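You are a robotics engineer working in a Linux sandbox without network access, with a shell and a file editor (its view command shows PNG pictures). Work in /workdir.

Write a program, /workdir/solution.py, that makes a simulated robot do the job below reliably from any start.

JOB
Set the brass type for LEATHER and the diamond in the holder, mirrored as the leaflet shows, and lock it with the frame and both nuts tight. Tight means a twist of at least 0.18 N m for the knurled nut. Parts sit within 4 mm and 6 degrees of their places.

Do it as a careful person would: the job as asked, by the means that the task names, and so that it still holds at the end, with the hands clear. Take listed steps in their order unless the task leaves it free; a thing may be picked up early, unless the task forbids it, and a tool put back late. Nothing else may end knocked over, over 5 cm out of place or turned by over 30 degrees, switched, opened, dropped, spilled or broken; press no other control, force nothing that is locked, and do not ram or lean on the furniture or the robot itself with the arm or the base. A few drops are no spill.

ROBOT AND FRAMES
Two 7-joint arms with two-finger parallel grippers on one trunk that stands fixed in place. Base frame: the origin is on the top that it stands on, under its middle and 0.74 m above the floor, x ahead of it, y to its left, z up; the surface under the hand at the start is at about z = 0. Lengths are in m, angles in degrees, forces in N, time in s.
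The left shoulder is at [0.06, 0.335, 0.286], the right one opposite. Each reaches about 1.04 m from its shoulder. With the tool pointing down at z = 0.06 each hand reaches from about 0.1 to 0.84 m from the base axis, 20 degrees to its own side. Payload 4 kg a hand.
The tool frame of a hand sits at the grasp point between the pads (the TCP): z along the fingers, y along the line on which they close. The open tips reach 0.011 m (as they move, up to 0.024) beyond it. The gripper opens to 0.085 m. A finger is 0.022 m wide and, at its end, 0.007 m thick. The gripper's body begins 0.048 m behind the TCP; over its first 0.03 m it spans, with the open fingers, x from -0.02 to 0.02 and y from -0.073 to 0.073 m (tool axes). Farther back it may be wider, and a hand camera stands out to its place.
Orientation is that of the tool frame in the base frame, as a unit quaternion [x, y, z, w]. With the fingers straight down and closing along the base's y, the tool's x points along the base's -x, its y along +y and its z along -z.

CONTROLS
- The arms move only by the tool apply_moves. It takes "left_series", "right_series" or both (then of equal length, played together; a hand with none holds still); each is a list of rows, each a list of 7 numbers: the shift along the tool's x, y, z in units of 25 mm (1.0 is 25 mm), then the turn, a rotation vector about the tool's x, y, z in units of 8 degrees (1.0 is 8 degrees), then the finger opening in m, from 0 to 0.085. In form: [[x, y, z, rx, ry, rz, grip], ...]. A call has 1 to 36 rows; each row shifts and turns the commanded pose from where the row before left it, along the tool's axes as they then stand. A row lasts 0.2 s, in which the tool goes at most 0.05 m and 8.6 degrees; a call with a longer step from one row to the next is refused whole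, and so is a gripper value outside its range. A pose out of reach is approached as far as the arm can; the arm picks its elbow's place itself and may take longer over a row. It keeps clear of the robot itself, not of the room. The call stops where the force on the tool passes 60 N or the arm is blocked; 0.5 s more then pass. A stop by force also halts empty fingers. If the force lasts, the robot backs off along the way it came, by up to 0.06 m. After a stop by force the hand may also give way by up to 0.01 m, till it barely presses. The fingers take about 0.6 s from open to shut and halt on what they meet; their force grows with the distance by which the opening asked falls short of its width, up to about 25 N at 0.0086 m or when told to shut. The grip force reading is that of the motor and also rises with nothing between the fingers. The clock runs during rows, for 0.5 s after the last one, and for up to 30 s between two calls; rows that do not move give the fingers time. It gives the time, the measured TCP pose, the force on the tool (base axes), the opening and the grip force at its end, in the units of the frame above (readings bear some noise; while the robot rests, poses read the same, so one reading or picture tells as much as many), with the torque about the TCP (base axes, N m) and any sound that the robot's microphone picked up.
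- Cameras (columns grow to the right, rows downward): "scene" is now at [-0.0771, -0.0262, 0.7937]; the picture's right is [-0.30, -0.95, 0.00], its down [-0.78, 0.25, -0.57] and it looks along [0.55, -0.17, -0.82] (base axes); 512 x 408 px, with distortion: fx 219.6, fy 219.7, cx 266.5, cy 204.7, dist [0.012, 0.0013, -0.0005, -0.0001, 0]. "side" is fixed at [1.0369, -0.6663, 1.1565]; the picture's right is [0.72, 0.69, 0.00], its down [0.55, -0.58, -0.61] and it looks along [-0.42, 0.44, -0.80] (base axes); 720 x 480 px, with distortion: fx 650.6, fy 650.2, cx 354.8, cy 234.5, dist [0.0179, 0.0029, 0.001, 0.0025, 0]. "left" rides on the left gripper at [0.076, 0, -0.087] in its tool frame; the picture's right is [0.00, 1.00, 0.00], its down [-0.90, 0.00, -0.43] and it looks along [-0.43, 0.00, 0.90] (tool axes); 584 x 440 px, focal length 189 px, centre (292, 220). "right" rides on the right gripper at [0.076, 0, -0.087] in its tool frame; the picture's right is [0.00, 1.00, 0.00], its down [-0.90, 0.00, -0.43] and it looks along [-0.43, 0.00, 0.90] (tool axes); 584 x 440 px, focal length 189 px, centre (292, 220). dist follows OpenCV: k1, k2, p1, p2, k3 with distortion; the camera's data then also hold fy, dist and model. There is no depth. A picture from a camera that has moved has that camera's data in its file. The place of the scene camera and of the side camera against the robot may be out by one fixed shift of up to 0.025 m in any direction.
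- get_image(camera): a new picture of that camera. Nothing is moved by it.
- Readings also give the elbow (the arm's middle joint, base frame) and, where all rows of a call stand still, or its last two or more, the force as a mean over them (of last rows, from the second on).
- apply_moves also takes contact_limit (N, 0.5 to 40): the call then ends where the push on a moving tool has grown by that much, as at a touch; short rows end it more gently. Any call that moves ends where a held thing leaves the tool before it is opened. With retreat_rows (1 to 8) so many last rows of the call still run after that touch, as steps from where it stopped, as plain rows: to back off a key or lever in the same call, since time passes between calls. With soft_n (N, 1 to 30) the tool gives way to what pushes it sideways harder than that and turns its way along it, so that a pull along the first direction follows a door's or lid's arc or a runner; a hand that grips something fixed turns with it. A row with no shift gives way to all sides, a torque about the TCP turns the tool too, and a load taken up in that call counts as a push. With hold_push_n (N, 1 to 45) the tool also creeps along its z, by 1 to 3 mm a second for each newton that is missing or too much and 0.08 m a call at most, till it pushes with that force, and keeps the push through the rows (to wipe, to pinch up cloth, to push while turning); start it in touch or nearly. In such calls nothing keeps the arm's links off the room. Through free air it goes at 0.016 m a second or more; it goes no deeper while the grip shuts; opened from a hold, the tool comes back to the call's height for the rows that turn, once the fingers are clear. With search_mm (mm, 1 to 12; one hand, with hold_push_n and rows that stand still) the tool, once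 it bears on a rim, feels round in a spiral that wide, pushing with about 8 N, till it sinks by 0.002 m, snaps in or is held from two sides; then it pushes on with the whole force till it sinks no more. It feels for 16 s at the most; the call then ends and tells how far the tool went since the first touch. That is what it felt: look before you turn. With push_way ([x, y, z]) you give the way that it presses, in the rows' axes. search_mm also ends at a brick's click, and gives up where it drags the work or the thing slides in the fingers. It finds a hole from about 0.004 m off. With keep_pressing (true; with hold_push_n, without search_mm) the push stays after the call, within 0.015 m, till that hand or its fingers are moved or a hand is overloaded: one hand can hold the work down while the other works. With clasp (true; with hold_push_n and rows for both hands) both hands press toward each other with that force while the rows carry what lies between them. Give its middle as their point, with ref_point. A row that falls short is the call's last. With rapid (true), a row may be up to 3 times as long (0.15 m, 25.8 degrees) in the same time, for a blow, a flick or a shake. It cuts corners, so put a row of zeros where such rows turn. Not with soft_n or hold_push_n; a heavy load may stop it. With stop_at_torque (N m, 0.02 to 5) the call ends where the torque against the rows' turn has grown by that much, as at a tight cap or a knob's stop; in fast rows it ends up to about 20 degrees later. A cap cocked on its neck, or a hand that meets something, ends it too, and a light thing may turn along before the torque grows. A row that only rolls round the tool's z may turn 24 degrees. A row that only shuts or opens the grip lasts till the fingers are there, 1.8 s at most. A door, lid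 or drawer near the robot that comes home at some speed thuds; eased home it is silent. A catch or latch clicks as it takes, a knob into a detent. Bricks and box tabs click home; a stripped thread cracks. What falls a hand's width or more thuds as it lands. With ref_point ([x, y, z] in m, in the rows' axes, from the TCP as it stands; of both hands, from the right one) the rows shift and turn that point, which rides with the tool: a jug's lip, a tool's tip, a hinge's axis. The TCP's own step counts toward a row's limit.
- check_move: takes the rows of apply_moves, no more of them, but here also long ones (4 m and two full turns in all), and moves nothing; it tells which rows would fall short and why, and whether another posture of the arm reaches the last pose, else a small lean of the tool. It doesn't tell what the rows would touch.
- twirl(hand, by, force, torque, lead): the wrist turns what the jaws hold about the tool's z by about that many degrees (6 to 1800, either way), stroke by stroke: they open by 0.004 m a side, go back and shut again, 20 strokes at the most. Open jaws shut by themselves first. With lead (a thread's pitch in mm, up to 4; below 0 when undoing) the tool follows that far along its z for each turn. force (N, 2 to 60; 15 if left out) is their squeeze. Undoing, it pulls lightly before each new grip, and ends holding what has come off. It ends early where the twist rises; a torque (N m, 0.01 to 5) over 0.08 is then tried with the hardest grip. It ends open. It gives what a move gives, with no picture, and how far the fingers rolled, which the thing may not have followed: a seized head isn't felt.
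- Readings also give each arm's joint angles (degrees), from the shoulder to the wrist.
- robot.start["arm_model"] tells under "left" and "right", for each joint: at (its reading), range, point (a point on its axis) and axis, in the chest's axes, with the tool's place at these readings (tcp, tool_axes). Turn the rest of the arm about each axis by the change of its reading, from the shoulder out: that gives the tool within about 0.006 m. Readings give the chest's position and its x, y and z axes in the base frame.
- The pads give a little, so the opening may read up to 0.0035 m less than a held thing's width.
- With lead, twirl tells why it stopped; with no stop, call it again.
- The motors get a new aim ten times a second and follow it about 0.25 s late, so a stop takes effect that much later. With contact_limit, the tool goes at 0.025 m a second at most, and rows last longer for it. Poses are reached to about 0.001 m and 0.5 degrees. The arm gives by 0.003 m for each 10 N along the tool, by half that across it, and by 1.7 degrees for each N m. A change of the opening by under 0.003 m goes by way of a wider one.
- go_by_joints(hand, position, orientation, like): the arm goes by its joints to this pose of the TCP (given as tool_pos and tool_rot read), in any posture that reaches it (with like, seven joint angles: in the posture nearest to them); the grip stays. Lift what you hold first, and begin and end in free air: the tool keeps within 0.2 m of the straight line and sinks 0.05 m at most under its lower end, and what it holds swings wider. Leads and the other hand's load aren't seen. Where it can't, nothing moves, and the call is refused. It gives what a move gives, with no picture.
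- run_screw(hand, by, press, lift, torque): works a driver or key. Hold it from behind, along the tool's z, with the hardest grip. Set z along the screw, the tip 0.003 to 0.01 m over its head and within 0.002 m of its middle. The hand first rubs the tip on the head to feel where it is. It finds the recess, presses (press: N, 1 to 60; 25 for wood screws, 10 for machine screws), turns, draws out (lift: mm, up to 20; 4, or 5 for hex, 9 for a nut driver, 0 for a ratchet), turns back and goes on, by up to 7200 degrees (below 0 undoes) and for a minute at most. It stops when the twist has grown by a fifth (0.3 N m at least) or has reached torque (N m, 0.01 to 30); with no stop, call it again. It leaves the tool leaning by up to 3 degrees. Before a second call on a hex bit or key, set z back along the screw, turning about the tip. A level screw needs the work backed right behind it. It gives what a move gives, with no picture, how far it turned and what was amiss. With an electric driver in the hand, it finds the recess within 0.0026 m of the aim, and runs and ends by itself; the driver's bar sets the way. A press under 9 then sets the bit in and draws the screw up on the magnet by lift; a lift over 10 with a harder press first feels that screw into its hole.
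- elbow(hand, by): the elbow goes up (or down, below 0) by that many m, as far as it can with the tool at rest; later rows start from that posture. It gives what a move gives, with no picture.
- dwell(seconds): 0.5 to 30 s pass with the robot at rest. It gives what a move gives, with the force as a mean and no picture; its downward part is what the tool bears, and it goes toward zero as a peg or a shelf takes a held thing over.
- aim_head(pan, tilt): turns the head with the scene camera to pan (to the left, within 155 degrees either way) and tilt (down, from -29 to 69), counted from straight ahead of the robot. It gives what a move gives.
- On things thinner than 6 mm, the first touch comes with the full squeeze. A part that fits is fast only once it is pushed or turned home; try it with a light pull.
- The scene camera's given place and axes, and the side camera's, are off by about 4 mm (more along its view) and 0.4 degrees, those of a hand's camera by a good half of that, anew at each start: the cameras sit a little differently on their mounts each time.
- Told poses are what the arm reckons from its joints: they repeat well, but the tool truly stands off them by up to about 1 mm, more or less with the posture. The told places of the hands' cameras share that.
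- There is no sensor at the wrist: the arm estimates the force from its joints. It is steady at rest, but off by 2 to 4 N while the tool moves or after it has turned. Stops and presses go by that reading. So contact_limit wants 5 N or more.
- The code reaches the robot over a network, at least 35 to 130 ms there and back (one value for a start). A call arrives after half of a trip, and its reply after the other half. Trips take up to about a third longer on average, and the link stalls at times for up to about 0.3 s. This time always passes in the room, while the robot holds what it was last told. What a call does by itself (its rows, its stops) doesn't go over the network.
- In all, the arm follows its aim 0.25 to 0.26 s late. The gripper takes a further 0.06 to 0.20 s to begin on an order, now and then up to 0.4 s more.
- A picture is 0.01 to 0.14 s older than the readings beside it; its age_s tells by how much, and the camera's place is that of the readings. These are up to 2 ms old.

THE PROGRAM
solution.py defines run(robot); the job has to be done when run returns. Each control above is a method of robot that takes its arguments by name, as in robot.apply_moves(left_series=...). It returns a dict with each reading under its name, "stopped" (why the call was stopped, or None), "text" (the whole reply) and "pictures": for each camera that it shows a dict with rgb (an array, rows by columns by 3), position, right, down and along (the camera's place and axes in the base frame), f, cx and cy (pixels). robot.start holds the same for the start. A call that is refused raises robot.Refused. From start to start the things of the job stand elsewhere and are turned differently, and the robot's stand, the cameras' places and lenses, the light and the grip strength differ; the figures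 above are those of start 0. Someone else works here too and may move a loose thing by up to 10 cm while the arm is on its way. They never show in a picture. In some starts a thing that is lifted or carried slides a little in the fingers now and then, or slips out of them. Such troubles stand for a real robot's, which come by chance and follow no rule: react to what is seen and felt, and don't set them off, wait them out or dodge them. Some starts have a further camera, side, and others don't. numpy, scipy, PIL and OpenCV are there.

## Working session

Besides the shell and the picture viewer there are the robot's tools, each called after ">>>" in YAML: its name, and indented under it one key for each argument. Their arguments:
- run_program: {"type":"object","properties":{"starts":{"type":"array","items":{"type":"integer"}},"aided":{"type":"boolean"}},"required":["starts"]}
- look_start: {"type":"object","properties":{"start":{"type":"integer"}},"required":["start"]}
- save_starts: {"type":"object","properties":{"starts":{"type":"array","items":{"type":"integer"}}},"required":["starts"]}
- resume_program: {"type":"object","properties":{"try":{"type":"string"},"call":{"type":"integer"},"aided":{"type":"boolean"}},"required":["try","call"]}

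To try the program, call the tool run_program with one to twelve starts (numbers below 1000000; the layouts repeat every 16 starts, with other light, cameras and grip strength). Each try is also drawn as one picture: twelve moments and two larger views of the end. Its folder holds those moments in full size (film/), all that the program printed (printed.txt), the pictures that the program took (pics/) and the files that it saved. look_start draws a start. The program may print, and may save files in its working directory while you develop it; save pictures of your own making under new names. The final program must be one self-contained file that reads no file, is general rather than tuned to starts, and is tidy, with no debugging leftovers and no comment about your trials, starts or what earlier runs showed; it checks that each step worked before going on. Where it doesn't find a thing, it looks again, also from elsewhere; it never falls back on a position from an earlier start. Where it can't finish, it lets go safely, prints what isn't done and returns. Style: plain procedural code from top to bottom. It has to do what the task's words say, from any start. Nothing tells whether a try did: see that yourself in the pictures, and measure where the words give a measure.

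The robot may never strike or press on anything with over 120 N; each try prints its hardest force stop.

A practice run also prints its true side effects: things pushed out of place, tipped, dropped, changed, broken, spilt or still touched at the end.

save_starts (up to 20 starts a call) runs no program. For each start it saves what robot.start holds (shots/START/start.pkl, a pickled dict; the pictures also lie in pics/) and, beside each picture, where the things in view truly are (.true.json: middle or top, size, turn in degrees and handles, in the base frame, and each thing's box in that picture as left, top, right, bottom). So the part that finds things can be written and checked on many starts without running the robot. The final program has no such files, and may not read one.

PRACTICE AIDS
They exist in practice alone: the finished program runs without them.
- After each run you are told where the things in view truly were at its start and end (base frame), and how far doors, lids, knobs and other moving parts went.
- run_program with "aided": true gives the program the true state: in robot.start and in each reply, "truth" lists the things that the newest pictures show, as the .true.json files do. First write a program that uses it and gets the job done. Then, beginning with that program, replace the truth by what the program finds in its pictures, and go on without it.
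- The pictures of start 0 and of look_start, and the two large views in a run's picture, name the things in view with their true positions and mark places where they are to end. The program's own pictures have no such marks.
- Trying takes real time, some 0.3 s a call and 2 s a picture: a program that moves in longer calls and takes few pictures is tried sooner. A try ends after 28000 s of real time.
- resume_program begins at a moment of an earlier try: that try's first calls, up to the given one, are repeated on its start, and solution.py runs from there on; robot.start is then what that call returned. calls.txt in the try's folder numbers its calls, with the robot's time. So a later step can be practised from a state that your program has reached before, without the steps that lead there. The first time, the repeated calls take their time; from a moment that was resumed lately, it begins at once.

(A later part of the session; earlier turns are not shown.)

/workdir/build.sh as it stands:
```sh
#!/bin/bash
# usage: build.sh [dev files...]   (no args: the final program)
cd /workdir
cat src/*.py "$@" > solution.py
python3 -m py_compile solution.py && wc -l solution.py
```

```bash
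cd /workdir; cat src/70_grasps.py src/80_handling.py
```

```text
# ---------------------------------------------------------------- choosing how to take a part and where to put it

HOVER, PAD_HALF, FINGER_PLAY = 0.055, 0.011, 0.018
GRIP_MIDDLES = {"nut": 0.0055 * Z, "frame": 0 * Z}


def is_upright(part):
    return part.pose[1][2, 2] > (0.9 if part.kind == "frame" else 0.95)


def part_line(part):
    """Points along the length of a part, in its own frame; those of a small part all lie at its middle."""
    return np.outer(np.linspace(-1, 1, 9), X) * 0.105 * (part.kind == "frame")


def make_grasp(part, axes, ends=(), turned=None, spare=0.002, along=0.0):
    """The grasp of a part by a tool with given axes: the pads go deep, but spare some height above its underside.

    Ends are further limits for the pads, as (direction, distance) in the part's frame; turned is how the part
    will stand when put down; along shifts the grasp along the part's x.
    """
    inner, outline = part.pose[1].T @ axes, OUTLINES[part.kind]
    width, ends = np.ptp(outline @ inner[:, 1]), list(ends)
    if part.kind in TYPE_WIDTHS and abs(inner[1, 1]) > 0.9:
        width = BODY_DEPTH
        ends.append((-Z, 0.0035))
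    for stance in [part.pose[1]] + ([] if turned is None else [turned]):
        down = -Z if part.kind == "frame" else -stance[2]
        ends.append((down, (outline @ down).max() - spare))
    tips = GRIP_MIDDLES.get(part.kind, 0.003 * Z) + 0.009 * inner[:, 2] + along * X
    for direction, distance in ends:
        tips = tips - direction * max(tips @ direction + PAD_HALF * abs(inner[:, 0] @ direction) - distance, 0)
    tool = tips - tip_reach(width) * inner[:, 2], inner
    return SimpleNamespace(hold=inverse(tool), width=width, opening=np.ptp(outline @ inner[:, 1]) + FINGER_PLAY, turned=turned)


def closing_yaws(part):
    """The tool's yaws at which the pads lie against a part's faces; for a lying part, those across its z come first."""
    axes = part.pose[1]
    if abs(axes[2, 2]) < 0.7:
        return np.degrees(np.arctan2(axes[1, 2], axes[0, 2])) + np.array([0, 180, 90, 270])
    return yaw_of(axes) + np.arange(0, 360, 20 if part.kind == "nut" else 90)


def frame_grasps(part, shifts):
    """Grasps across the frame, each with its cost, at some distances from its middle."""
    return [(abs(lean) / 40 + (side / 5) ** 2 + 40 * abs(along) + 500 * spare,
             make_grasp(part, part.pose[1] @ turn(Z, yaw) @ turn(X, side) @ tool_down(0, lean), spare=spare, along=along))
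            for yaw in (0, 180) for lean in (0, -15, 15, 25, 35, 42, 50) for side in (0, 4, -4, 8, -8)
            for spare in (-0.002, 0.0012) for along in shifts]


def setting_grasps(part):
    """Grasps, each with its cost, with which an upright part can go straight to its seat."""
    if not is_upright(part):
        return []
    if part.kind == "frame":
        return frame_grasps(part, [0])
    if part.kind == "nut":
        return [(0, make_grasp(part, tool_down(yaw), [(-Z, 0)])) for yaw in closing_yaws(part)]
    ends = [(-Z, 0.001), (X, TYPE_WIDTHS[part.kind] / 2 - 0.001)]
    return [(0, make_grasp(part, tool_down(yaw), ends)) for yaw in closing_yaws(part)[::2]]


def turning_grasps(part):
    """Grasps with which a part that is not upright is turned toward upright, about the line between the pads."""
    if is_upright(part):
        return []
    grasps = []
    yaws = closing_yaws(part)[:2] if abs(part.pose[1][2, 2]) < 0.7 else closing_yaws(part)
    for yaw, share, low in itertools.product(yaws, (1.0, 0.9), (-40, -33, -26)):
        face = turn(Z, -yaw) @ part.pose[1][:, 2]
        tilt = np.degrees(np.arctan2(face[0], face[2]))
        for step in share * np.array([-90, 90] if abs(tilt) > 150 else [np.clip(tilt, -92, 92)]):
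            lean, later = (low, low + step) if step > 0 else (low - step, low)
            turned = tool_down(yaw, later) @ tool_down(yaw, lean).T @ part.pose[1]
            grasps.append((20 * (1 - share), make_grasp(part, tool_down(yaw, lean), turned=turned)))
    return grasps


def moving_grasps(part):
    """Grasps with which a part is only moved to a handier place; the shallow ones keep above a board's edge."""
    if part.kind == "frame":
        return frame_grasps(part, [0, -0.015, 0.015, -0.03, 0.03])
    return setting_grasps(part) + [
            (abs(lean) / 30 + abs(side) / 5 + 400 * spare,
             make_grasp(part, turn(Z, yaw) @ turn(X, side) @ tool_down(0, lean), spare=spare))
            for yaw in closing_yaws(part) for lean in (0, 15, -15, -25, -35, 30, 40, 50, 60) for side in (0, 10, -10)
            for spare in ([0.002] if is_upright(part) else [0.002, 0.0095])]


def tool_for(pose, hold):
    return compose(pose, inverse(hold))


def above(tool, distance=HOVER):
    """A tool's pose drawn back from a grasp, halfway between upward and backward."""
    return shifted(tool, distance * unit(Z - tool[1][:, 2]))


def reach_for(job, hand, tool, opening, obstacles):
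    """The (cost, joint angles) from which the open hand goes straight to a grasp, or None."""
    balls, way = hand_balls(opening), np.array([above(tool, share * HOVER)[0] for share in (0, 0.2, 0.5, 1)])
    gap = hand_gaps((way, tool[1]), balls, obstacles[1:]).min()
    if gap < 0.001 or place(tool, balls[:, :3])[:, 2].min() < 0 or hand_gaps(tool, balls[-5:], obstacles) < 0.004:
        return None
    found = best_posture(hand, joints_of(job, hand), [above(tool), tool], obstacles)
    return found and (found[0] + 1.5 * ramp(gap, 0.008, 0.001), found[1])


def takeable(job, part, grasps, pose):
    """Those of the grasps that some hand can make with a part at a pose: (cost, hand, grasp, joint angles above it)."""
    found = []
    for hand in job.hands:
        obstacles = obstacles_for(job, hand, part)
        for cost, grasp in grasps:
            reach = reach_for(job, hand, tool_for(pose, grasp.hold), grasp.opening, obstacles)
            if reach:
                found.append((cost + reach[0] + 3 * (hand != job.hands[0]), hand, grasp, reach[1]))
    return sorted(found, key=lambda choice: choice[0])


def approaches(job, hand, now, grasp, goals, obstacles):
    """Those of some (cost, pose) to which a held part can be brought: (cost, pose, joint angles above it)."""
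    found, balls = [], hand_balls(grasp.width)
    for cost, pose in goals:
        tool = tool_for(pose, grasp.hold)
        posture = best_posture(hand, now, [shifted(tool, HOVER * Z), tool], obstacles)
        if posture:
            way = np.linspace(now, posture[1], 12)
            gap = min(hand_gaps(arm_pose(hand, way)[2], balls, obstacles).min(), arm_gaps(hand, way, obstacles).min())
            cost += posture[0] + abs(posture[1][6]) / 100 + 10 * exposure(job, hand, way).max() + 3 * ramp(gap, 0.01, -0.05)
            found.append((cost, pose, posture[1]))
    return sorted(found, key=lambda each: each[0])


def seat_goals(job, hand, kind, seat):
    """The poses in which a part may go into its seat; a type's pads have to keep off its neighbour."""
    yaws = {"nut": range(0, 360, 30), "frame": (0, 180)}.get(kind, (0,))
    return [(0, compose(job.holder_for[hand], changed(seat, [5], yaw))) for yaw in yaws]


def room_to_rest(job, part, grasp, pose, obstacles):
    """Whether a part at a pose, and the hand that lets go of it, are clear of all things, known or not."""
    things = obstacles[1:] + [rod(spot * [1, 1, 0], spot, 0.016) for spot in job.spots + job.dismissed]
    body, hand = np.c_[part_line(part), np.full(9, 0.05)], hand_balls(grasp.opening)
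    return hand_gaps(pose, body, things) > 0 and hand_gaps(tool_for(pose, grasp.hold), hand, things) > 0.01


def resting_goals(job, part, grasp, obstacles):
    """Poses on the bare table near the holder in which a held part can be put down for a new grasp."""
    stance = np.eye(3) if is_upright(part) else part.pose[1] if grasp.turned is None else grasp.turned
    goals = []
    for x, y in itertools.product((0, -0.06, 0.06, -0.12, 0.12, -0.2), (-0.11, -0.16, -0.21, 0.1)):
        if len(goals) < 60:
            middle = place(job.holder, (x, y, -(OUTLINES[part.kind] @ stance[2]).min()))
            poses = [(middle, turn(Z, yaw) @ stance) for yaw in range(0, 360, 30)]
            goals += [(2 * np.hypot(x, y), pose) for pose in poses if room_to_rest(job, part, grasp, pose, obstacles)]
    return goals


def ways_for(job, part, pose, grasps, seat):
    """Ways to take a part from a pose and bring it to its seat, or without one to the table; the best first."""
    ways = []
    for cost, hand, grasp, joints in takeable(job, part, grasps, pose)[:12]:
        obstacles = obstacles_for(job, hand, part)
        goals = seat_goals(job, hand, part.kind, seat) if seat else resting_goals(job, part, grasp, obstacles)
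        ways += [SimpleNamespace(part=part, hand=hand, grasp=grasp, to_seat=bool(seat), start=joints, cost=cost + more,
                                 goal=goal, end=end)
                 for more, goal, end in approaches(job, hand, joints, grasp, goals, obstacles)[:1]]
    return sorted(ways, key=lambda way: way.cost)


def handy(job, part, pose):
    """Whether a part that is put down at a pose can go on from there: to a seat for its kind, or to be turned up."""
    there = SimpleNamespace(kind=part.kind, pose=pose)
    if not is_upright(there):
        return len(takeable(job, part, turning_grasps(there), pose)) > 1
    seats = [seat for kind, seat in SEATS if kind == part.kind]
    return not seats or bool(ways_for(job, part, pose, setting_grasps(there), seats[-1]))


def plan(job, part, seat, skip):
    """How to take a part and where to bring it: to its seat if it has one, else upright, else to a handier place.

    So many of the best ways as skip says are passed over, as long as there are others.
    """
    ways = ways_for(job, part, part.pose, setting_grasps(part), seat) if seat else []
    for grasps_for in (turning_grasps, moving_grasps):
        if len(ways) <= skip:
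            ways += ways_for(job, part, part.pose, grasps_for(part), None)
    return ways[skip % len(ways)] if ways else None


# ---------------------------------------------------------------- taking, carrying and setting a part

TOUCH, TIGHT = 9, 0.2
# How far above its seat a part is still clear of all, and how far above it the hand may be once it has gone in.
CLEAR_HEIGHTS = {**dict.fromkeys(TYPE_WIDTHS, 0.013), "frame": 0.024, "nut": 0.021}
SEATED_HEIGHTS = {**dict.fromkeys(TYPE_WIDTHS, 0.0045), "frame": 0.0055, "nut": 0.0105}


def look_again(job, part, point, far=True):
    """Forget where a part was and look for it at a point, or if it may be far from there, all around it."""
    forget(job, [part])
    job.dismissed = [spot for spot in job.dismissed if np.linalg.norm(spot[:2] - point[:2]) > 0.12]
    views = look_down(job, point * [1, 1, 0], 0.3, spread=0.08) if far or part.kind == "frame" else []
    for view in views:
        note_spots(job, view)
    if part.kind == "frame":
        find_frame(job, views)
    elif not far:
        identify(job, point)
    identify_all(job)


def sighted(job, view, kind, pose, in_seat=False):
    """A part's pose as it shows in one view; None if it is not about there. In the line only a type's face shows."""
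    if kind == "frame":
        guess = pose if in_seat else search_edges(view, pose, FRAME_EDGES, 6)
        seen, share = fit_edges([view], guess, FRAME_EDGES, (1, 5) if in_seat else ON_THE_LEVEL)
        return seen if share > 0.45 else None
    patches, outline = [cut_out(hide_neighbours(job, view, pose[0]), pose[0])], float(not in_seat)
    if not patches[0]:
        return None
    seen = fit_looks(patches, kind, pose, SLIDING[:2] if kind == "nut" else SLIDING, 6, outline)
    if badness(patches, kind, seen, outline) > (0.11 if in_seat else 0.3) or np.linalg.norm(seen[0] - pose[0]) > 0.007:
        return None
    return seen if pose[1][2, 2] > 0.9 else pose


def take(job, way):
    """Go to a part, make sure of its place, grip it and lift it; True if it hangs in the hand."""
    part, hand, grasp = way.part, way.hand, way.grasp
    set_grip(job, hand, grasp.opening)
    if not go(job, hand, way.start):
        return False
    pose = sighted(job, look(job, hand), part.kind, part.pose)
    if pose:
        part.pose, tool = pose, tool_for(pose, grasp.hold)
        glide(job, hand, above(tool, 0.03))
        if press_toward(job, hand, tool, 0.005) < 0.003:
            part.held = abs(set_grip(job, hand, 0) - grasp.width) < (0.003 if way.to_seat else 0.009)
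        if not part.held:
            set_grip(job, hand, grasp.opening)
        glide(job, hand, above(tool), 0.01)
    if still_holds(job, hand, part):
        job.load[hand] = np.c_[place(grasp.hold, part_line(part)), np.full(9, 0.024)]
        return True
    if pose:
        glide(job, hand, above(tool))
    look_again(job, part, part.pose[0])
    return False


def still_holds(job, hand, part):
    """Feel whether a part is still between the fingers."""
    if part.held and set_grip(job, hand, 0) < 0.006:
        print(f"The {NAMES[part.kind]} slipped out of the fingers.")
        part.held, job.load[hand] = False, NO_LOAD
    return part.held


def press_toward(job, hand, pose, step, beyond=0.0):
    """Move gently to a pose, or so far below it, until something bears the hand; gives how far from it the hand ends.

    The force reading is unsteady, so a touch counts only once the next try gets no further.
    """
    distance = np.inf
    for _ in range(4):
        free = glide(job, hand, shifted(pose, -beyond * Z), step, contact_limit=TOUCH)
        before, distance = distance, np.linalg.norm(tool_pose(job, hand)[0] - pose[0])
        if free or distance < 0.002 or distance > before - 0.001:
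            break
    return distance


def let_go(job, hand, part, opening):
    set_grip(job, hand, opening)
    part.held, job.load[hand] = False, NO_LOAD
    glide(job, hand, shifted(job.aim[hand], HOVER * Z))


def put_down(job, hand, part, grasp, pose):
    """Put the held part down at a pose that it hangs over, and see how it has come to rest."""
    tool = tool_for(pose, grasp.hold)
    if press_toward(job, hand, shifted(tool, 0.02 * Z), 0.01) < 0.003:
        press_toward(job, hand, tool, 0.002, beyond=0.005)
    let_go(job, hand, part, grasp.opening)
    look_again(job, part, pose[0], far=False)


def free_below(job, hand, part, grasp, pose):
    """Look whether the place that the held part hangs over is still free."""
    view = look(job, hand)
    view["free"] &= ~hull_mask(view, [place(compose(view["tool"], grasp.hold), OUTLINES[part.kind])], 10)
    note_spots(job, view)
    return room_to_rest(job, part, grasp, pose, obstacles_for(job, hand))


def put_aside(job, hand, part, grasp):
    """Bring the held part to a free place on the table and say so; else put it straight down, or look for it."""
    for _ in range(3):
        if still_holds(job, hand, part):
            obstacles = obstacles_for(job, hand)
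            goals = resting_goals(job, part, grasp, obstacles)
            ends = approaches(job, hand, joints_of(job, hand), grasp, goals, obstacles)
            end = next((end for end in ends[:24] if handy(job, part, end[1])), ends and ends[0])
            if (end and travel(job, hand, end[2]) and still_holds(job, hand, part)
                    and free_below(job, hand, part, grasp, end[1])):
                put_down(job, hand, part, grasp, end[1])
                return True
    if still_holds(job, hand, part):
        hanging = compose(job.aim[hand], grasp.hold)
        put_down(job, hand, part, grasp, shifted(hanging, -place(hanging, OUTLINES[part.kind])[:, 2].min() * Z))
    else:
        look_again(job, part, (part.pose[0] + 3 * tool_pose(job, hand)[0]) / 4)
    return False


def insert(job, hand, part, tool):
    """Lower the held part into its seat, feeling for the way in; True if it went in, else it is lifted again.

    A type comes down beside its place and slides up to its neighbour.
    """
    clear, seated, along = CLEAR_HEIGHTS[part.kind], SEATED_HEIGHTS[part.kind], job.holder[1][:, 0]
    aside = -0.005 * along * (part.kind in TYPE_WIDTHS)

    def height():
        return tool_pose(job, hand)[0][2] - tool[0][2]

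    glide(job, hand, shifted(tool, aside + (clear + 0.02) * Z))
    if press_toward(job, hand, shifted(tool, aside + clear * Z), 0.005) < 0.003 and still_holds(job, hand, part):
        press_toward(job, hand, shifted(tool, clear * Z), 0.003)
        press_toward(job, hand, tool, 0.002, beyond=0.004)
        for _ in range(3):
            if height() > seated and still_holds(job, hand, part):
                reply = job.robot.apply_moves(**{hand + "_series": [[0] * 7] * 2}, hold_push_n=10, search_mm=4,
                                              push_way=(-job.aim[hand][1][2]).tolist())
                take_reading(job, hand, reply, None)
                if aside.any() and height() < seated:
                    press_toward(job, hand, shifted(job.aim[hand], along * (along @ (tool[0] - job.aim[hand][0]))), 0.002)
        in_line = not aside.any() or abs(along @ (tool_pose(job, hand)[0] - tool[0])) < 0.003
        if height() < seated and in_line and still_holds(job, hand, part):
            return True
    glide(job, hand, shifted(job.aim[hand], (HOVER - height()) * Z), 0.005)
    return False


def tighten(job, hand):
    """Run the nut in the hand down its stud; True once it has gone down and then twice withstood the twist.

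    At the end it is twisted as hard as the pads can.
    """
    rolled = stops = 0
    for _ in range(8):
        if rolled < 3200 and (stops < 2 or rolled < 1400):
            take_reading(job, hand, job.robot.twirl(hand=hand, by=720, lead=1, torque=TIGHT), None)
            rolled += job.reading["fingers rolled"]
            stops = stops + 1 if "torque asked" in (job.reading["stopped"] or "") else 0
    for _ in range(2):
        if take_reading(job, hand, job.robot.twirl(hand=hand, by=30, torque=2 * TIGHT), None):
            break
    return stops >= 2 and rolled >= 1400


def leave_in_seat(job, hand, part, grasp, pose):
    """Let go of a part that has gone into its seat, a nut once it is tight; True if it stays there."""
    tight = part.tight = part.kind == "nut" and tighten(job, hand)
    let_go(job, hand, part, grasp.width + 0.012)
    part.pose = pose
    seen = pose if tight else sighted(job, look(job, hand), part.kind, pose, in_seat=True)
    if not seen or not sits_in(part.kind, seen, pose):
        look_again(job, part, pose[0], far=False)
        return False
    part.pose = seen
    return True


def bring(job, way):
    """One go at taking a part to its seat, or to where it can be gripped better; True if it got there."""
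    part, hand, grasp = way.part, way.hand, way.grasp
    if not take(job, way):
        return False
    if (way.to_seat and travel(job, hand, way.end) and still_holds(job, hand, part)
            and insert(job, hand, part, tool_for(way.goal, grasp.hold))):
        return leave_in_seat(job, hand, part, grasp, way.goal)
    return put_aside(job, hand, part, grasp) and not way.to_seat
```

```bash
cd /workdir; cat src/90_main.py dev/hook.py dev/chaos.py dev/env.py; cat py sub.py ft.sh
```

```text
# ---------------------------------------------------------------- the job

def start_job(robot):
    job = SimpleNamespace(robot=robot, reading=robot.start, parts=[], spots=[], dismissed=[], overview=[], surveys=0,
                          boards=[], table={}, holder_for={}, parking=None, load=dict.fromkeys(HANDS, NO_LOAD),
                          grip=dict.fromkeys(HANDS, WIDE_OPEN), camera_error=dict.fromkeys(HANDS, np.zeros(6)))
    job.aim = {hand: tool_pose(job, hand) for hand in HANDS}
    return job


def find_room(job):
    """Find the holder and the leaflet, turning the head if the first pictures do not show them; True if found."""
    pictures = [(name, job.robot.start["pictures"][name]) for name in ("scene", "left", "right")]
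    views = []
    for pan in (0, 35, -35, 70, -70, None):
        for name, picture in pictures:
            views.append(make_view(picture))
            if name in HANDS:
                fingers = [place(job.aim[name], hull) for hull in hand_hulls(WIDE_OPEN)]
                views[-1]["free"] = ~hull_mask(views[-1], fingers, 7)
            views[-1]["table"] = table_colour(views[-1], table_colour(views[-1]))
        found = find_holder_and_leaflet(views)
        if found:
            job.holder, job.leaflet = found
            job.room = room_obstacles(*found)
            job.parking = {hand: parking_posture(hand, job.room) for hand in HANDS}
            job.hands = sorted(HANDS, key=lambda hand: local(job.holder, SHOULDERS[hand])[1])
            return True
        if pan is not None:
            job.reading = job.robot.aim_head(pan=pan, tilt=55)
            pictures = [("scene", job.robot.get_image(camera="scene")["pictures"]["scene"])]
    return False


def prepare(job):
    """Find the fixed things and make the hands' cameras ready; True if at least one hand can work."""
    if not find_room(job):
        return False
    for hand in job.hands[::-1]:
        if calibrate(job, hand):
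            job.holder = job.holder_for[hand]
            job.room = room_obstacles(job.holder, job.leaflet)
    job.hands = [hand for hand in job.hands if hand in job.holder_for]
    return bool(job.hands)


def seated(job):
    """The parts that are in their seats, in the order of setting and up to the first gap."""
    done = []
    for kind, seat in SEATS:
        sitting = [part for part in job.parts if part.kind == kind
                   and any(sits_in(kind, part.pose, compose(holder, seat)) for holder in job.holder_for.values())]
        if not sitting:
            break
        done.append(sitting[0])
    return done


def loose(job):
    done = seated(job)
    return [part for part in job.parts if not any(part is other for other in done)]


def search(job, afresh):
    """Look over the table for the parts that are not known yet, or afresh for all that are not set."""
    if afresh:
        forget(job, loose(job))
    survey(job)
    if all(part.kind != "frame" for part in job.parts):
        find_frame(job, job.overview)
    identify_all(job)


def check_line(job):
    """Look whether the types still stand in their seats, and identify whatever else lies on the holder."""
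    done = seated(job)
    if 0 < len(done) <= len(LINE) and not any(part.kind == "frame" for part in strays(job)):
        views = look_down(job, job.holder[0], 0.21, spread=0.05)
        forget(job, [part for part in done
                     if views and not any(sighted(job, view, part.kind, part.pose, in_seat=True) for view in views)])
        job.dismissed = [spot for spot in job.dismissed if not on_holder(job, spot)]
        for view in views:
            note_spots(job, view)
        identify_all(job)


def strays(job):
    """The parts that lie on the holder out of their seats or their turn, in the order in which they can be cleared."""
    found = [part for part in loose(job) if any(on_holder(job, point) for point in place(part.pose, part_line(part)))]
    return sorted(found, key=lambda part: (part.kind != "frame", local(job.holder, part.pose[0])[0]))


def candidates(job, kind):
    """The loose parts of a kind, the surest first; failing an upright type, the lying ones nearest to its width."""
    sure = [part for part in loose(job) if part.kind == kind and (is_upright(part) or kind not in TYPE_WIDTHS)]
    if sure or kind not in TYPE_WIDTHS:
        return sorted(sure, key=lambda part: part.doubt)
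    lying = [part for part in loose(job) if part.kind in TYPE_WIDTHS and not is_upright(part)]
    return sorted(lying, key=lambda part: abs(TYPE_WIDTHS[part.kind] - TYPE_WIDTHS[kind]))


def next_way(job, skip):
    """What to take next and how: a stray on the holder, the part for the next seat, or one that hems these in."""
    kind, seat = SEATS[len(seated(job))]
    astray = strays(job)
    wanted = astray or candidates(job, kind)
    tasks = [(part, seat if part.kind == kind and len(astray) < 2 else None) for part in wanted]
    tasks += [(other, None) for part in wanted for other in loose(job)
              if other is not part and np.linalg.norm(place(part.pose, part_line(part)) - other.pose[0], axis=1).min() < 0.05]
    return next((way for task in tasks if (way := plan(job, *task, skip))), None)


def work(job):
    """Fill the seats in their order, for as long as that makes headway."""
    most = goes = failures = searches = 0
    while most < len(SEATS) and goes < 20 and searches < 4:
        way = next_way(job, failures // 2)
        if way:
            failures = 0 if bring(job, way) else failures + 1
            if failures or way.to_seat and len(seated(job)) == len(LINE):
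                check_line(job)
        else:
            search(job, afresh=searches > 0)
        goes, searches = goes + 1, searches + (not way)
        if len(seated(job)) > most:
            most, goes, failures, searches = len(seated(job)), 0, 0, 0


def run(robot):
    job = start_job(robot)
    if not prepare(job):
        print("Nothing is done: the holder and the leaflet were not found.")
        return
    work(job)
    for hand in job.hands:
        park(job, hand)
    done = seated(job)
    missing = ["setting the " + NAMES[kind] for kind, _ in SEATS[len(done):]]
    missing += ["tightening a nut" for part in done if part.kind == "nut" and not part.tight]
    print("Not done: " + ", ".join(missing) if missing else "Done: the type is set and locked.")


import pickle as _pickle, time as _time, builtins as _b, traceback as _tb
np.set_printoptions(precision=3,suppress=True,linewidth=200)
_LOG=open('log.txt','w');_S=SimpleNamespace(job=None,n=0,truth={},depth=0)
def _f(x):
    if isinstance(x,(float,np.floating)): return '0' if abs(x)<1e-6 else f'{x:.3g}' if abs(x)<100 else f'{x:.0f}'
    if isinstance(x,np.ndarray): return '['+' '.join(_f(float(v)) for v in x.ravel())+']'
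    if isinstance(x,(list,tuple)): return '('+' '.join(_f(v) for v in x)+')'
    return str(x)
def log(*a):
    _LOG.write(f"{_S.job.reading['time_s'] if _S.job else 0:.0f} "+' '.join(_f(x) for x in a)+'\n');_LOG.flush()
def print(*a):
    log('PRINT',*a)
    if 'done' in str(a[0]).lower(): _b.print(*a)
def rel(a,b):
    d=compose(inverse(a),b);return np.r_[d[0]*1000,Rotation.from_matrix(d[1]).as_rotvec(degrees=True)].round(1)
def kind_of(n):
    return n.split()[1].upper() if n.startswith('letter') else {'diamond type':'D','knurled nut':'nut','locking frame':'frame'}.get(n,n)
def mm(p): return (np.asarray(p)*1000).round(1)
def near_truth(p):
    c=[t for t in _S.truth if kind_of(t['name']) in OUTLINES and 'centre' in t]
    if not c: return ''
    t=min(c,key=lambda t:np.linalg.norm(t['centre']-p));return (kind_of(t['name']),'off',mm(t['centre']-p),t['yaw'],t.get('tilt'))
class _Robot:
    def __init__(s,r): s.r=r;s.start=r.start;s.Refused=r.Refused
    def __getattr__(s,name):
        def call(**k):
            try: r=getattr(s.r,name)(**k)
            except s.Refused as e: log('refused',name,str(e)[:150]);raise
            _S.n+=1
            if name=='get_image': _S.truth=r.get('truth',[]);_S.pic=r['pictures']
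            elif r.get('stopped') and 'contact_limit' not in k and name!='twirl' and 'search_mm' not in k: log('STOPPED',r['time_s'],name,r['stopped'][:70],[mm(r[h+'_tool_pos']) for h in HANDS])
            if 'search_mm' in k: log('SEARCH',[l for l in r['text'].split('\n') if not l.startswith(('left','right','chest','head','time'))][:2])
            if name=='twirl': log('twirl',k['by'],k.get('torque'),r.get('fingers rolled'),str(r['stopped'])[:40])
            if 'sound' in r or 'heard' in r.get('text',''): log('SOUND',[l for l in r['text'].split('\n') if 'sound' in l or 'heard' in l])
            return r
        return call
def _wrap(name,after):
    f=globals()[name]
    def g(*a,**k):
        t=_time.process_time();r=f(*a,**k);after(r,_time.process_time()-t,*a,**k);return r
    globals()[name]=g
_sj=start_job
def start_job(robot):
    _S.job=_sj(_Robot(robot));return _S.job
def _saw(v,dt,job,hand,opening=None):
    v['n']=_S.n;p=dict(_S.pic[hand]);p['rgb']=cv2.imencode('.png',p['rgb'],[cv2.IMWRITE_PNG_COMPRESSION,1])[1]
    _pickle.dump(dict(pic=p,hand=hand,err=job.camera_error[hand],width=opening or job.reading[hand+'_width'],table=v['table'],truth=_S.truth),open(f'w{_S.n:04d}.pkl','wb'))
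_wrap('look',_saw)
_wrap('fit_camera',lambda r,dt,views,h:log('fit_camera',len(views),rel(h,r[0]),r[1],r[2],'cpu',dt))
_wrap('survey',lambda r,dt,job:log('survey',[v['n'] for v in job.overview],[mm(s[:2]).round() for s in job.spots]))
_wrap('recognise',lambda r,dt,views,p,*a:log('recognise',[v['n'] for v in views],mm(p),[(x[1],round(float(x[0]),3),x[3],round(yaw_of(x[2][1])),round(x[2][1][2,2],1)) for x in r[:3]],near_truth(r[0][2][0] if r else p),'cpu',dt))
_wrap('find_frame',lambda r,dt,job,v:log('find_frame',_S.n,[(mm(p.pose[0]),yaw_of(p.pose[1]),p.doubt,near_truth(p.pose[0])) for p in job.parts if p.kind=='frame'],'cpu',dt))
_wrap('travel',lambda r,dt,job,hand,goal:r or log('TRAVEL FAILED',hand,joints_of(job,hand),goal))
_wrap('look_down',lambda r,dt,job,p,*a,**k:r or log('NO VIEW',mm(p)))
def _before(name,before):
    f=globals()[name]
    def g(*a,**k):
        before(*a,**k);return f(*a,**k)
    globals()[name]=g
def _lean(R): return round(float(np.degrees(np.arcsin(R[2,0]))))
_wrap('plan',lambda w,dt,job,part,seat,skip:log('== plan',part.kind,mm(part.pose[0]),'skip',skip,w and (w.hand,'seat' if w.to_seat else 'turn' if w.grasp.turned is not None else 'move','lean',_lean(tool_for(part.pose,w.grasp.hold)[1]),'to',mm(w.goal[0])),'cpu',dt))
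_wrap('badness',lambda r,dt,*a:setattr(_S,'bad',r))
_wrap('fit_edges',lambda r,dt,*a:setattr(_S,'bad',r[1]))
_wrap('sighted',lambda r,dt,job,view,kind,pose,in_seat=False:log('sighted',view['n'],kind,'seat' if in_seat else '',rel(pose,r) if r else 'NONE',_S.bad,near_truth((r or pose)[0])))
_wrap('take',lambda r,dt,job,way:r or log('TAKE FAILED'))
_wrap('press_toward',lambda r,dt,job,hand,tool,step,beyond=0:(beyond or r>.002) and log('press',mm(tool_pose(job,hand)[0]-tool[0]),beyond,'stop' if job.reading['stopped'] else '',job.reading[hand+'_wrist_force'],'w',job.reading[hand+'_width']*1000,job.reading[hand+'_finger_force']))
_wrap('insert',lambda r,dt,job,hand,part,tool:log('insert','ok' if r else 'FAILED',mm(tool_pose(job,hand)[0]-tool[0])))
_wrap('free_below',lambda r,dt,job,*a:r or log('NOT FREE',_S.n,[mm(s) for s in job.spots]))
_before('check_line',lambda job:log('check_line',len(seated(job))))
_before('search',lambda job,afresh:log('search',afresh))
_wrap('bring',lambda r,dt,job,way:r or log('BRING FAILED'))
_before('look_again',lambda job,part,p,far=True:log('LOOK AGAIN' if far else 'look at',part.kind,mm(p)))
def _tight(r,dt,job,hand):
    look(job,hand);log('tighten' if r else 'NOT TIGHT',near_truth(tool_pose(job,hand)[0]-0.024*Z))
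_wrap('tighten',_tight)
_wrap('fit_frame',lambda r,dt,V,*a:log('fit_frame',[v['n'] for v in V],a,mm(r[0][0]),yaw_of(r[0][1]),'tilt',np.degrees(np.arccos(min(r[0][1][2,2],1))),r[1],near_truth(r[0][0]),'cpu',dt))
_wrap('prepare',lambda r,dt,job:r and log('holder',mm(job.holder[0]),yaw_of(job.holder[1]),job.hands))
_run=run
def run(robot):
    try: _run(robot)
    except Exception: log(_tb.format_exc());raise
    log('end cpu',_time.process_time(),'calls',_S.n)


_CH=SimpleNamespace(rng=None,n={'type':0,'frame':0,'nut':0})
_P={'type':(0.3,3),'frame':(1.0,3),'nut':(0.6,2)}
_travel=travel
def travel(job,hand,goal):
    held=[p for p in job.parts if p.held]
    if _CH.rng is None: _CH.rng=np.random.default_rng(int(abs(job.holder[0][0])*1e9)%100000)
    if held and len(job.load[hand]):
        k=held[0].kind if held[0].kind in ('frame','nut') else 'type';r=_CH.rng
        if r.random()<_P[k][0] and _CH.n[k]<_P[k][1]:
            _CH.n[k]+=1;ph=r.choice(['start','mid','end'],p=[.25,.3,.45] if k=='frame' else [.1,.15,.75])
            route=find_route(job,hand,goal) or []
            if ph=='end':
                _travel(job,hand,goal)
                if r.random()<.6: glide(job,hand,shifted(job.aim[hand],np.r_[r.normal(0,.008,2),0]))
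            if ph=='mid' and route:
                q=joints_of(job,hand);swing(job,hand,q+(route[0]-q)*r.uniform(.2,.9))
            set_grip(job,hand,job.reading[hand+'_width']+.02);job.robot.dwell(seconds=1.0);set_grip(job,hand,0)
            log('CHAOS drop',held[0].kind,ph,mm(tool_pose(job,hand)[0]))
            return False
    return _travel(job,hand,goal)
import sys,glob,pickle,os,time
sys.path.insert(0,'/workdir');sys.path.insert(0,'/workdir/dev')
from PIL import Image
for _f in sorted(glob.glob('/workdir/src/*.py')): exec(compile(open(_f).read(),_f,'exec'))
np.set_printoptions(precision=3,suppress=True,linewidth=170)
def pic(f):
    r=pickle.load(open(f,'rb'));return list(r['pictures'].values())[0]
def start_views(s):
    st=pickle.load(open(f'/workdir/shots/{s}/start.pkl','rb'));V={}
    for k,p in st['pictures'].items():
        v=make_view(p)
        if k in HANDS:
            tool=np.array(st[k+'_tool_pos']),Rotation.from_quat(st[k+'_tool_rot']).as_matrix()
            v['free']=~hull_mask(v,[place(tool,c) for c in hand_hulls(0.085)],7)
        v['table']=table_colour(v,table_colour(v));V[k]=v
    return st,V
def save(im,f='/tmp/m0.png'): Image.fromarray(np.clip(im,0,255).astype(np.uint8)).save(f)
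def grid(ims,n):
    ims=list(ims)+[np.zeros_like(ims[0])]*(-len(ims)%n)
    return np.vstack([np.hstack(ims[i:i+n]) for i in range(0,len(ims),n)])
ERR0=np.array([2.21,.71,-1.65,-0.025,.225,.04])
def ortho(v,pose,w,h,res):
    u=(np.arange(w)-(w-1)/2)*res;t=-(np.arange(h)-(h-1)/2)*res
    P=place(pose,np.stack(np.meshgrid(u,t,[0.]),-1)[:,:,0]);uv=project(v,P).astype(np.float32)
    return cv2.remap(v['rgb'],uv[...,0],uv[...,1],cv2.INTER_CUBIC)

def hview(f,err=np.zeros(6),w=0.085):
    r=pickle.load(open(f,'rb'));k,p=list(r['pictures'].items())[0];v=make_view(p,err)
    if 'reading' in r: w=r['reading'][k+'_width'];v['reading']=r['reading']
    v['tool']=compose(v['told'],inverse(CAMERA_MOUNT))
    v['free']=~hull_mask(v,[place(v['tool'],c) for c in hand_hulls(w)],6 if not np.any(err) else 2)
    v['table']=table_colour(v,table_colour(v));return v
def dots(v,pix,k=2,im=None,col=(255,0,0)):
    if im is None: im=cv2.resize(v['rgb'],None,fx=k,fy=k,interpolation=cv2.INTER_CUBIC)
    for u,w in (np.asarray(pix).reshape(-1,2)+.5)*k:
        if 0<=u<im.shape[1] and 0<=w<im.shape[0]: im[int(w),int(u)]=col
    return im
def rview(f,width=None):
    r=pickle.load(open(f,'rb'));k,p=list(r['pictures'].items())[0];v=make_view(p,r['err']);v['reading']=r['reading'];v['truth']=r.get('truth');v['hand']=k
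    v['tool']=compose(v['told'],inverse(CAMERA_MOUNT))
    v['free']=~hull_mask(v,[place(v['tool'],c) for c in hand_hulls(width or r['reading'][k+'_width'])],2)
    v['table']=table_colour(v,table_colour(v));return v
def crop(v,x0=252,x1=332,y0=215,y1=305,k=3): return cv2.resize(v['rgb'][y0:y1,x0:x1][::-1,::-1],None,fx=k,fy=k,interpolation=cv2.INTER_CUBIC)
def wview(run,n):
    r=pickle.load(open(glob.glob(f'/workdir/runs/{run}*/w{n:04d}.pkl')[0],'rb'));p=dict(r['pic']);p['rgb']=cv2.imdecode(p['rgb'],1)
    v=make_view(p,r['err']);v['tool']=compose(v['told'],inverse(CAMERA_MOUNT));v['truth']=r['truth'];v['hand']=r['hand'];v['n']=n;v['width']=r['width']
    v['free']=~hull_mask(v,[place(v['tool'],c) for c in hand_hulls(r['width'])],2 if r['err'].any() else 7);v['table']=r['table'];return v
def zoom(v,p,r=0.03,n=160,img=None):
    c=project(v,np.array(p));s=np.abs(project(v,np.array(p)+r*np.eye(3))-c).max()
    M=np.array([[2*s/n,0,c[0]-s],[0,2*s/n,c[1]-s]]);return cv2.warpAffine(v['rgb'] if img is None else img,M,(n,n),flags=cv2.INTER_CUBIC|cv2.WARP_INVERSE_MAP)[::-1,::-1]
import re
def cases(runs):
    out=[]
    for f in sorted(sum([glob.glob(f'/workdir/runs/{r}*/log.txt') for r in runs],[])):
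        run=f.split('/')[-2]
        for l in open(f):
            m=re.match(r'\d+ recognise \(([\d ]+)()\) \[(\S+) (\S+) (\S+)\]',l)
            if m:
                V=[wview(run,int(n)) for n in m[1].split()];p=np.array([float(m[i]) for i in (3,4,5)])/1000
                T=[t for v in V for t in v['truth'] if 'centre' in t and kind_of(t['name']) in SHAPES and np.linalg.norm(t['centre'][:2]-p[:2])<0.025]
                out.append((run,V,p,T[0] if T else None))
    return out
def kind_of(n):
    return n.split()[1].upper() if n.startswith('letter') else {'diamond type':'D','knurled nut':'nut','locking frame':'frame'}.get(n,n)
#!/bin/bash
# run stdin (or a file) with dev/env.py loaded
cd /workdir/dev; (echo "from env import *"; cat "$@") > _t.py; OMP_NUM_THREADS=1 python3 _t.py
def sub(f,a,b,n=1):
    f=f if '/' in f else [x for x in __import__('glob').glob('/workdir/src/*.py') if f in x][0]
    s=open(f).read();assert a in s,(f,a);open(f,'w').write(s.replace(a,b,n))
def cut(f,a,b,new):
    "replace from a up to (not including) b"
    f=f if '/' in f else [x for x in __import__('glob').glob('/workdir/src/*.py') if f in x][0]
    s=open(f).read();i=s.index(a);j=s.index(b,i+1) if b else len(s);open(f,'w').write(s[:i]+new+s[j:])
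#!/bin/bash
# fake test: ft.sh devfile starts...
cd /workdir; cat src/*.py dev/hook.py dev/$1.py > /tmp/s_$1.py; f=/tmp/s_$1.py; shift; cd dev; echo "$@" | tr ' ' '\n' | OMP_NUM_THREADS=1 xargs -P2 -I{} sh -c 'echo {} $(python3 t_fake.py {} '$f' 2>&1 | tail -4 | cut -c1-200)'
```

```bash
cd /workdir; ./build.sh; for s in 56 61 63; do echo "#### $s"; awk '/== plan frame/{p=1} p' runs/022_start$s/log.txt | cut -c1-230 | head -34; done
```

```text
1616 solution.py
#### 56
1199 == plan frame [574 -467 23.5] skip 0 (right seat lean -15 to [394 -242 34.5]) cpu 0.835
1205 sighted 705 frame  [0 -0.3 0 0 0 0] 0.977 (frame off [-0.2 0.2 0.5] 67 0)
1225 CHAOS drop frame end [397 -244 109]
1226 PRINT The frame slipped out of the fingers.
1226 LOOK AGAIN frame [441 -300 87.6]
1242 fit_frame (726 728 730) (0.408 -0.254 135) [399 -245 34.5] 135 tilt 0 0.489 (frame off [-3.9 2.7 0.5] -45 0) cpu 3.08
1242 find_frame 730 () cpu 3.86
1242 BRING FAILED
1242 check_line 8
1251 sighted 732 L seat [1.8 0 0 0 0 1.7] 0.0101 (L off [-0.1 0.3 0] -45 0)
1251 sighted 732 E seat [1.2 1.2 0 0 0 -0.1] 0.0164 (E off [-0.3 -0.4 0] -45 0)
1251 sighted 732 A seat [0.9 1 0 0 0 0.3] 0.0197 (A off [-0.1 -0.1 0] -45 0)
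1251 sighted 732 T seat [-0.4 -1 0 0 0 0.9] 0.0161 (T off [-0.4 -0.3 0] -44 0)
1251 sighted 732 H seat [0.4 -1.3 0 0 0 -0.5] 0.0153 (H off [0.4 0 0] -44 0)
1251 sighted 732 E seat [0.6 0.9 0 0 0 0.4] 0.0212 (E off [0.4 0.1 0] -45 0)
1251 sighted 732 R seat [1.5 0.5 0 0 0 1.4] 0.0284 (R off [0.1 -0.3 0] -44 0)
1251 sighted 732 D seat [0 -1.4 0 0 0 -0.5] 0.0347 (D off [0.1 -0.9 0] -44 0)
1251 search False
1286 survey (738 740 742 744 746 748 750 752) ([546 -526])
1294 fit_frame (754 756 758) (0.00401 -0.0577 82) [11.8 -55 50.5] 89.8 tilt 0 0.0535 (N off [129 21 -29.5] -47 0) cpu 3.25
1294 find_frame 758 () cpu 3.93
1311 recognise (763 765 767) [546 -526 16] () (nut off [172 79.8 5] 31 0) cpu 0.0336
1311 search True
1343 survey (770 772 774 776 778 780 782 784) ([148 46] [141 -34] [676 -263] [724 -446] [553 -529])
1350 fit_frame (786 788 790) (-0.072 -0.00173 18) [-60.1 -4.5 2.5] 14.9 tilt 0 0.0818 (N off [201 -29.5 18.5] -47 0) cpu 2.95
1350 find_frame 790 () cpu 3.62
1360 recognise (792 794 796) [148 46.4 16] ((F 0.084 0.009 -40 1) (T 0.254 0.009 -40 1) (H 0.393 0.009 52 1)) (F off [-0.1 0.1 0] -40 0) cpu 1.07
1367 recognise (798 800 802) [141 -33.8 16] ((N 0.055 0.009 133 1) (N 0.055 0.009 -47 1) (L 0.418 0.009 -44 1)) (N off [-0.1 -0.5 0] -47 0) cpu 0.992
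1380 recognise (806 808 810) [676 -263 16] ((nut 0.043 0 1 1) (nut 0.117 0 73 0) (nut 0.12 0 93 0)) (nut off [0 0.4 0.5] 145 0) cpu 1.52
1388 recognise (812 814 816) [582 -388 16] () (nut off [136 -58.2 5] 31 0) cpu 0.032
1395 recognise (818 820 822) [553 -529 16] () (nut off [165 82.9 5] 31 0) cpu 0.0307
1402 recognise (824 826 828) [626 -407 16] () (nut off [92.1 -39 5] 31 0) cpu 0.0333
1409 recognise (830 832 834) [724 -446 16] ((nut 0.021 0.009 1 1) (nut 0.128 0.009 15 0) (nut 0.13 0.009 165 0)) (nut off [0.6 -0.8 0.5] 31 0) cpu 1.84
1409 search True
#### 61
629 == plan frame [758 -24.8 23.5] skip 0 (right seat lean 35 to [500 -41.8 34.5]) cpu 0.832
636 sighted 410 frame  [0.2 -0.3 0 0 0 -0.1] 1 (frame off [-0.3 0.6 0.5] 88 0)
647 CHAOS drop frame start [758 -47.8 94.9]
648 PRINT The frame slipped out of the fingers.
648 LOOK AGAIN frame [758 -41.9 77.1]
664 fit_frame (428 430 432) (0.758 -0.0418 88) [758 -40.3 23.5] 88.4 tilt 0 0.944 (frame off [-0.5 -0.7 0.5] 88 0) cpu 0.881
664 find_frame 432 (([758 -40.3 23.5] 88.4 0.0561 (frame off [-0.5 -0.7 0.5] 88 0))) cpu 1.69
664 BRING FAILED
664 check_line 8
671 sighted 434 L seat [0.6 0.1 0 0 0 0.6] 0.0101 (L off [-1 -0.3 0] 0 0)
671 sighted 434 E seat [0.5 0.1 0 0 0 0.1] 0.0158 (E off [-0.4 -0.6 0] 0 0)
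671 sighted 434 A seat [0.5 0.1 0 0 0 1.3] 0.0136 (A off [-0.2 0 0] 0 0)
671 sighted 434 T seat [0.3 0.4 0 0 0 -1.3] 0.0133 (T off [-0.7 -0.4 0] 0 0)
671 sighted 434 H seat [0.4 0.1 0 0 0 -0.3] 0.0137 (H off [-0.4 -0.3 0] 180 0)
671 sighted 434 E seat [0.7 -0.4 0 0 0 0.3] 0.0181 (E off [-0.1 -0.4 0] -1 0)
671 sighted 434 R seat [1.3 1 0 0 0 0.2] 0.0178 (R off [-0.2 -0.5 0] -1 0)
671 sighted 434 D seat [0.2 1.3 0 0 0 -1.7] 0.0321 (D off [-0.2 -0.5 0] 179 0)
671 == plan frame [758 -40.3 23.5] skip 0 (right seat lean 35 to [500 -41.8 34.5]) cpu 0.808
678 sighted 441 frame  [0.3 -0.2 0 0 0 -0.1] 0.962 (frame off [-0.8 -1 0.5] 88 0)
696 CHAOS drop frame end [493 -42.1 109]
697 PRINT The frame slipped out of the fingers.
697 LOOK AGAIN frame [560 -41.6 87.5]
716 fit_frame (462 464 466) (0.48 -0.0398 0) [489 -42 56.2] 0.14 tilt 1.26 0.606 (H off [3.2 0 -20.2] 180 0) cpu 3.47
716 find_frame 466 (([489 -42 56.2] 0.14 0.394 (H off [3.2 0 -20.2] 180 0))) cpu 4.39
716 BRING FAILED
716 check_line 8
716 == plan frame [489 -42 56.2] skip 1 (right seat lean -15 to [500 -41.8 34.5]) cpu 1.08
723 sighted 469 frame  NONE 0.205 (H off [3.2 0 -20.2] 180 0)
723 LOOK AGAIN frame [489 -42 56.2]
737 fit_frame (478 480 482) (0.488 -0.0418 0) [503 -42.6 37.9] 0.15 tilt 2.59 0.772 (frame off [-2.7 0.6 -2.9] 0 0) cpu 3.32
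737 find_frame 482 (([503 -42.6 37.9] 0.15 0.228 (frame off [-2.7 0.6 -2.9] 0 0))) cpu 4.2
737 TAKE FAILED
737 BRING FAILED
737 check_line 8
#### 63
900 == plan frame [609 -377 23.5] skip 0 (right seat lean -15 to [394 -242 34.5]) cpu 0.754
905 sighted 570 frame  [0.5 0.1 0 0 0 0.1] 0.818 (frame off [-0.1 -0.1 0.5] 51 0)
916 CHAOS drop frame start [602 -385 96.9]
917 PRINT The frame slipped out of the fingers.
917 LOOK AGAIN frame [604 -383 78.6]
931 fit_frame (588 590 592) (0.604 -0.382 52) [604 -383 23.5] 51.7 tilt 0 0.931 (frame off [0.3 0.2 0.5] 52 0) cpu 0.613
931 find_frame 592 (([604 -383 23.5] 51.7 0.0694 (frame off [0.3 0.2 0.5] 52 0))) cpu 1.25
931 BRING FAILED
931 check_line 8
939 sighted 594 L seat [1.3 0 0 0 0 0.9] 0.0103 (L off [-0.4 0.4 0] -44 0)
939 sighted 594 E seat [0.8 0 0 0 0 1.3] 0.0165 (E off [-0.2 0.1 0] -44 0)
939 sighted 594 A seat [0.9 0.4 0 0 0 2.6] 0.0213 (A off [0.6 0.5 0] -44 0)
939 sighted 594 T seat [0.9 -0.1 0 0 0 -0.6] 0.0184 (T off [-0.2 0.1 0] -44 0)
939 sighted 594 H seat [1.6 -0.7 0 0 0 -0.5] 0.0167 (H off [0.4 0.2 0] -44 0)
939 sighted 594 E seat [0.4 0.3 0 0 0 1.5] 0.021 (E off [-0.2 0 0] -44 0)
939 sighted 594 R seat [0 0.4 0 0 0 1.5] 0.0328 (R off [0.3 -0.4 0] -44 0)
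939 sighted 594 D seat [0.1 0.2 0 0 0 1.1] 0.0376 (D off [0.9 -0.5 0] 135 0)
939 == plan frame [604 -383 23.5] skip 0 (right seat lean -15 to [394 -242 34.5]) cpu 0.625
944 sighted 601 frame  [0.8 0.1 0 0 0 0] 0.761 (frame off [-0.1 -0.5 0.5] 52 0)
959 CHAOS drop frame end [396 -244 108]
959 PRINT The frame slipped out of the fingers.
959 LOOK AGAIN frame [448 -279 87.3]
975 fit_frame (620 622 624) (0.41 -0.254 135) [405 -248 23.5] 135 tilt 1.21e-06 0.455 (T off [-2.9 -1.4 12.5] -45 0) cpu 3.02
975 find_frame 624 () cpu 3.76
975 BRING FAILED
975 check_line 8
984 sighted 626 L seat [1.4 0.4 0 0 0 0.3] 0.011 (L off [0.3 0.1 0] -45 0)
984 sighted 626 E seat [0.8 0.2 0 0 0 1.1] 0.0166 (E off [0.6 -0.1 0] -45 0)
984 sighted 626 A seat [0.9 0.7 0 0 0 1.4] 0.0198 (A off [0.5 0.2 0] -45 0)
984 sighted 626 T seat [0.9 0.3 0 0 0 -1.5] 0.017 (T off [0.6 -0.2 0] -45 0)
984 sighted 626 H seat [1.6 -0.6 0 0 0 -0.3] 0.0164 (H off [0.3 0.1 0] -45 0)
984 sighted 626 E seat [0.2 0.6 0 0 0 1.2] 0.0225 (E off [0.6 -0.4 0] -45 0)
984 sighted 626 R seat [-0.1 0.8 0 0 0 0.9] 0.0315 (R off [0 -0.8 0] -45 0)
984 sighted 626 D seat [-0.1 0.4 0 0 0 0.4] 0.0395 (D off [0.9 -0.7 0] 135 0)
```

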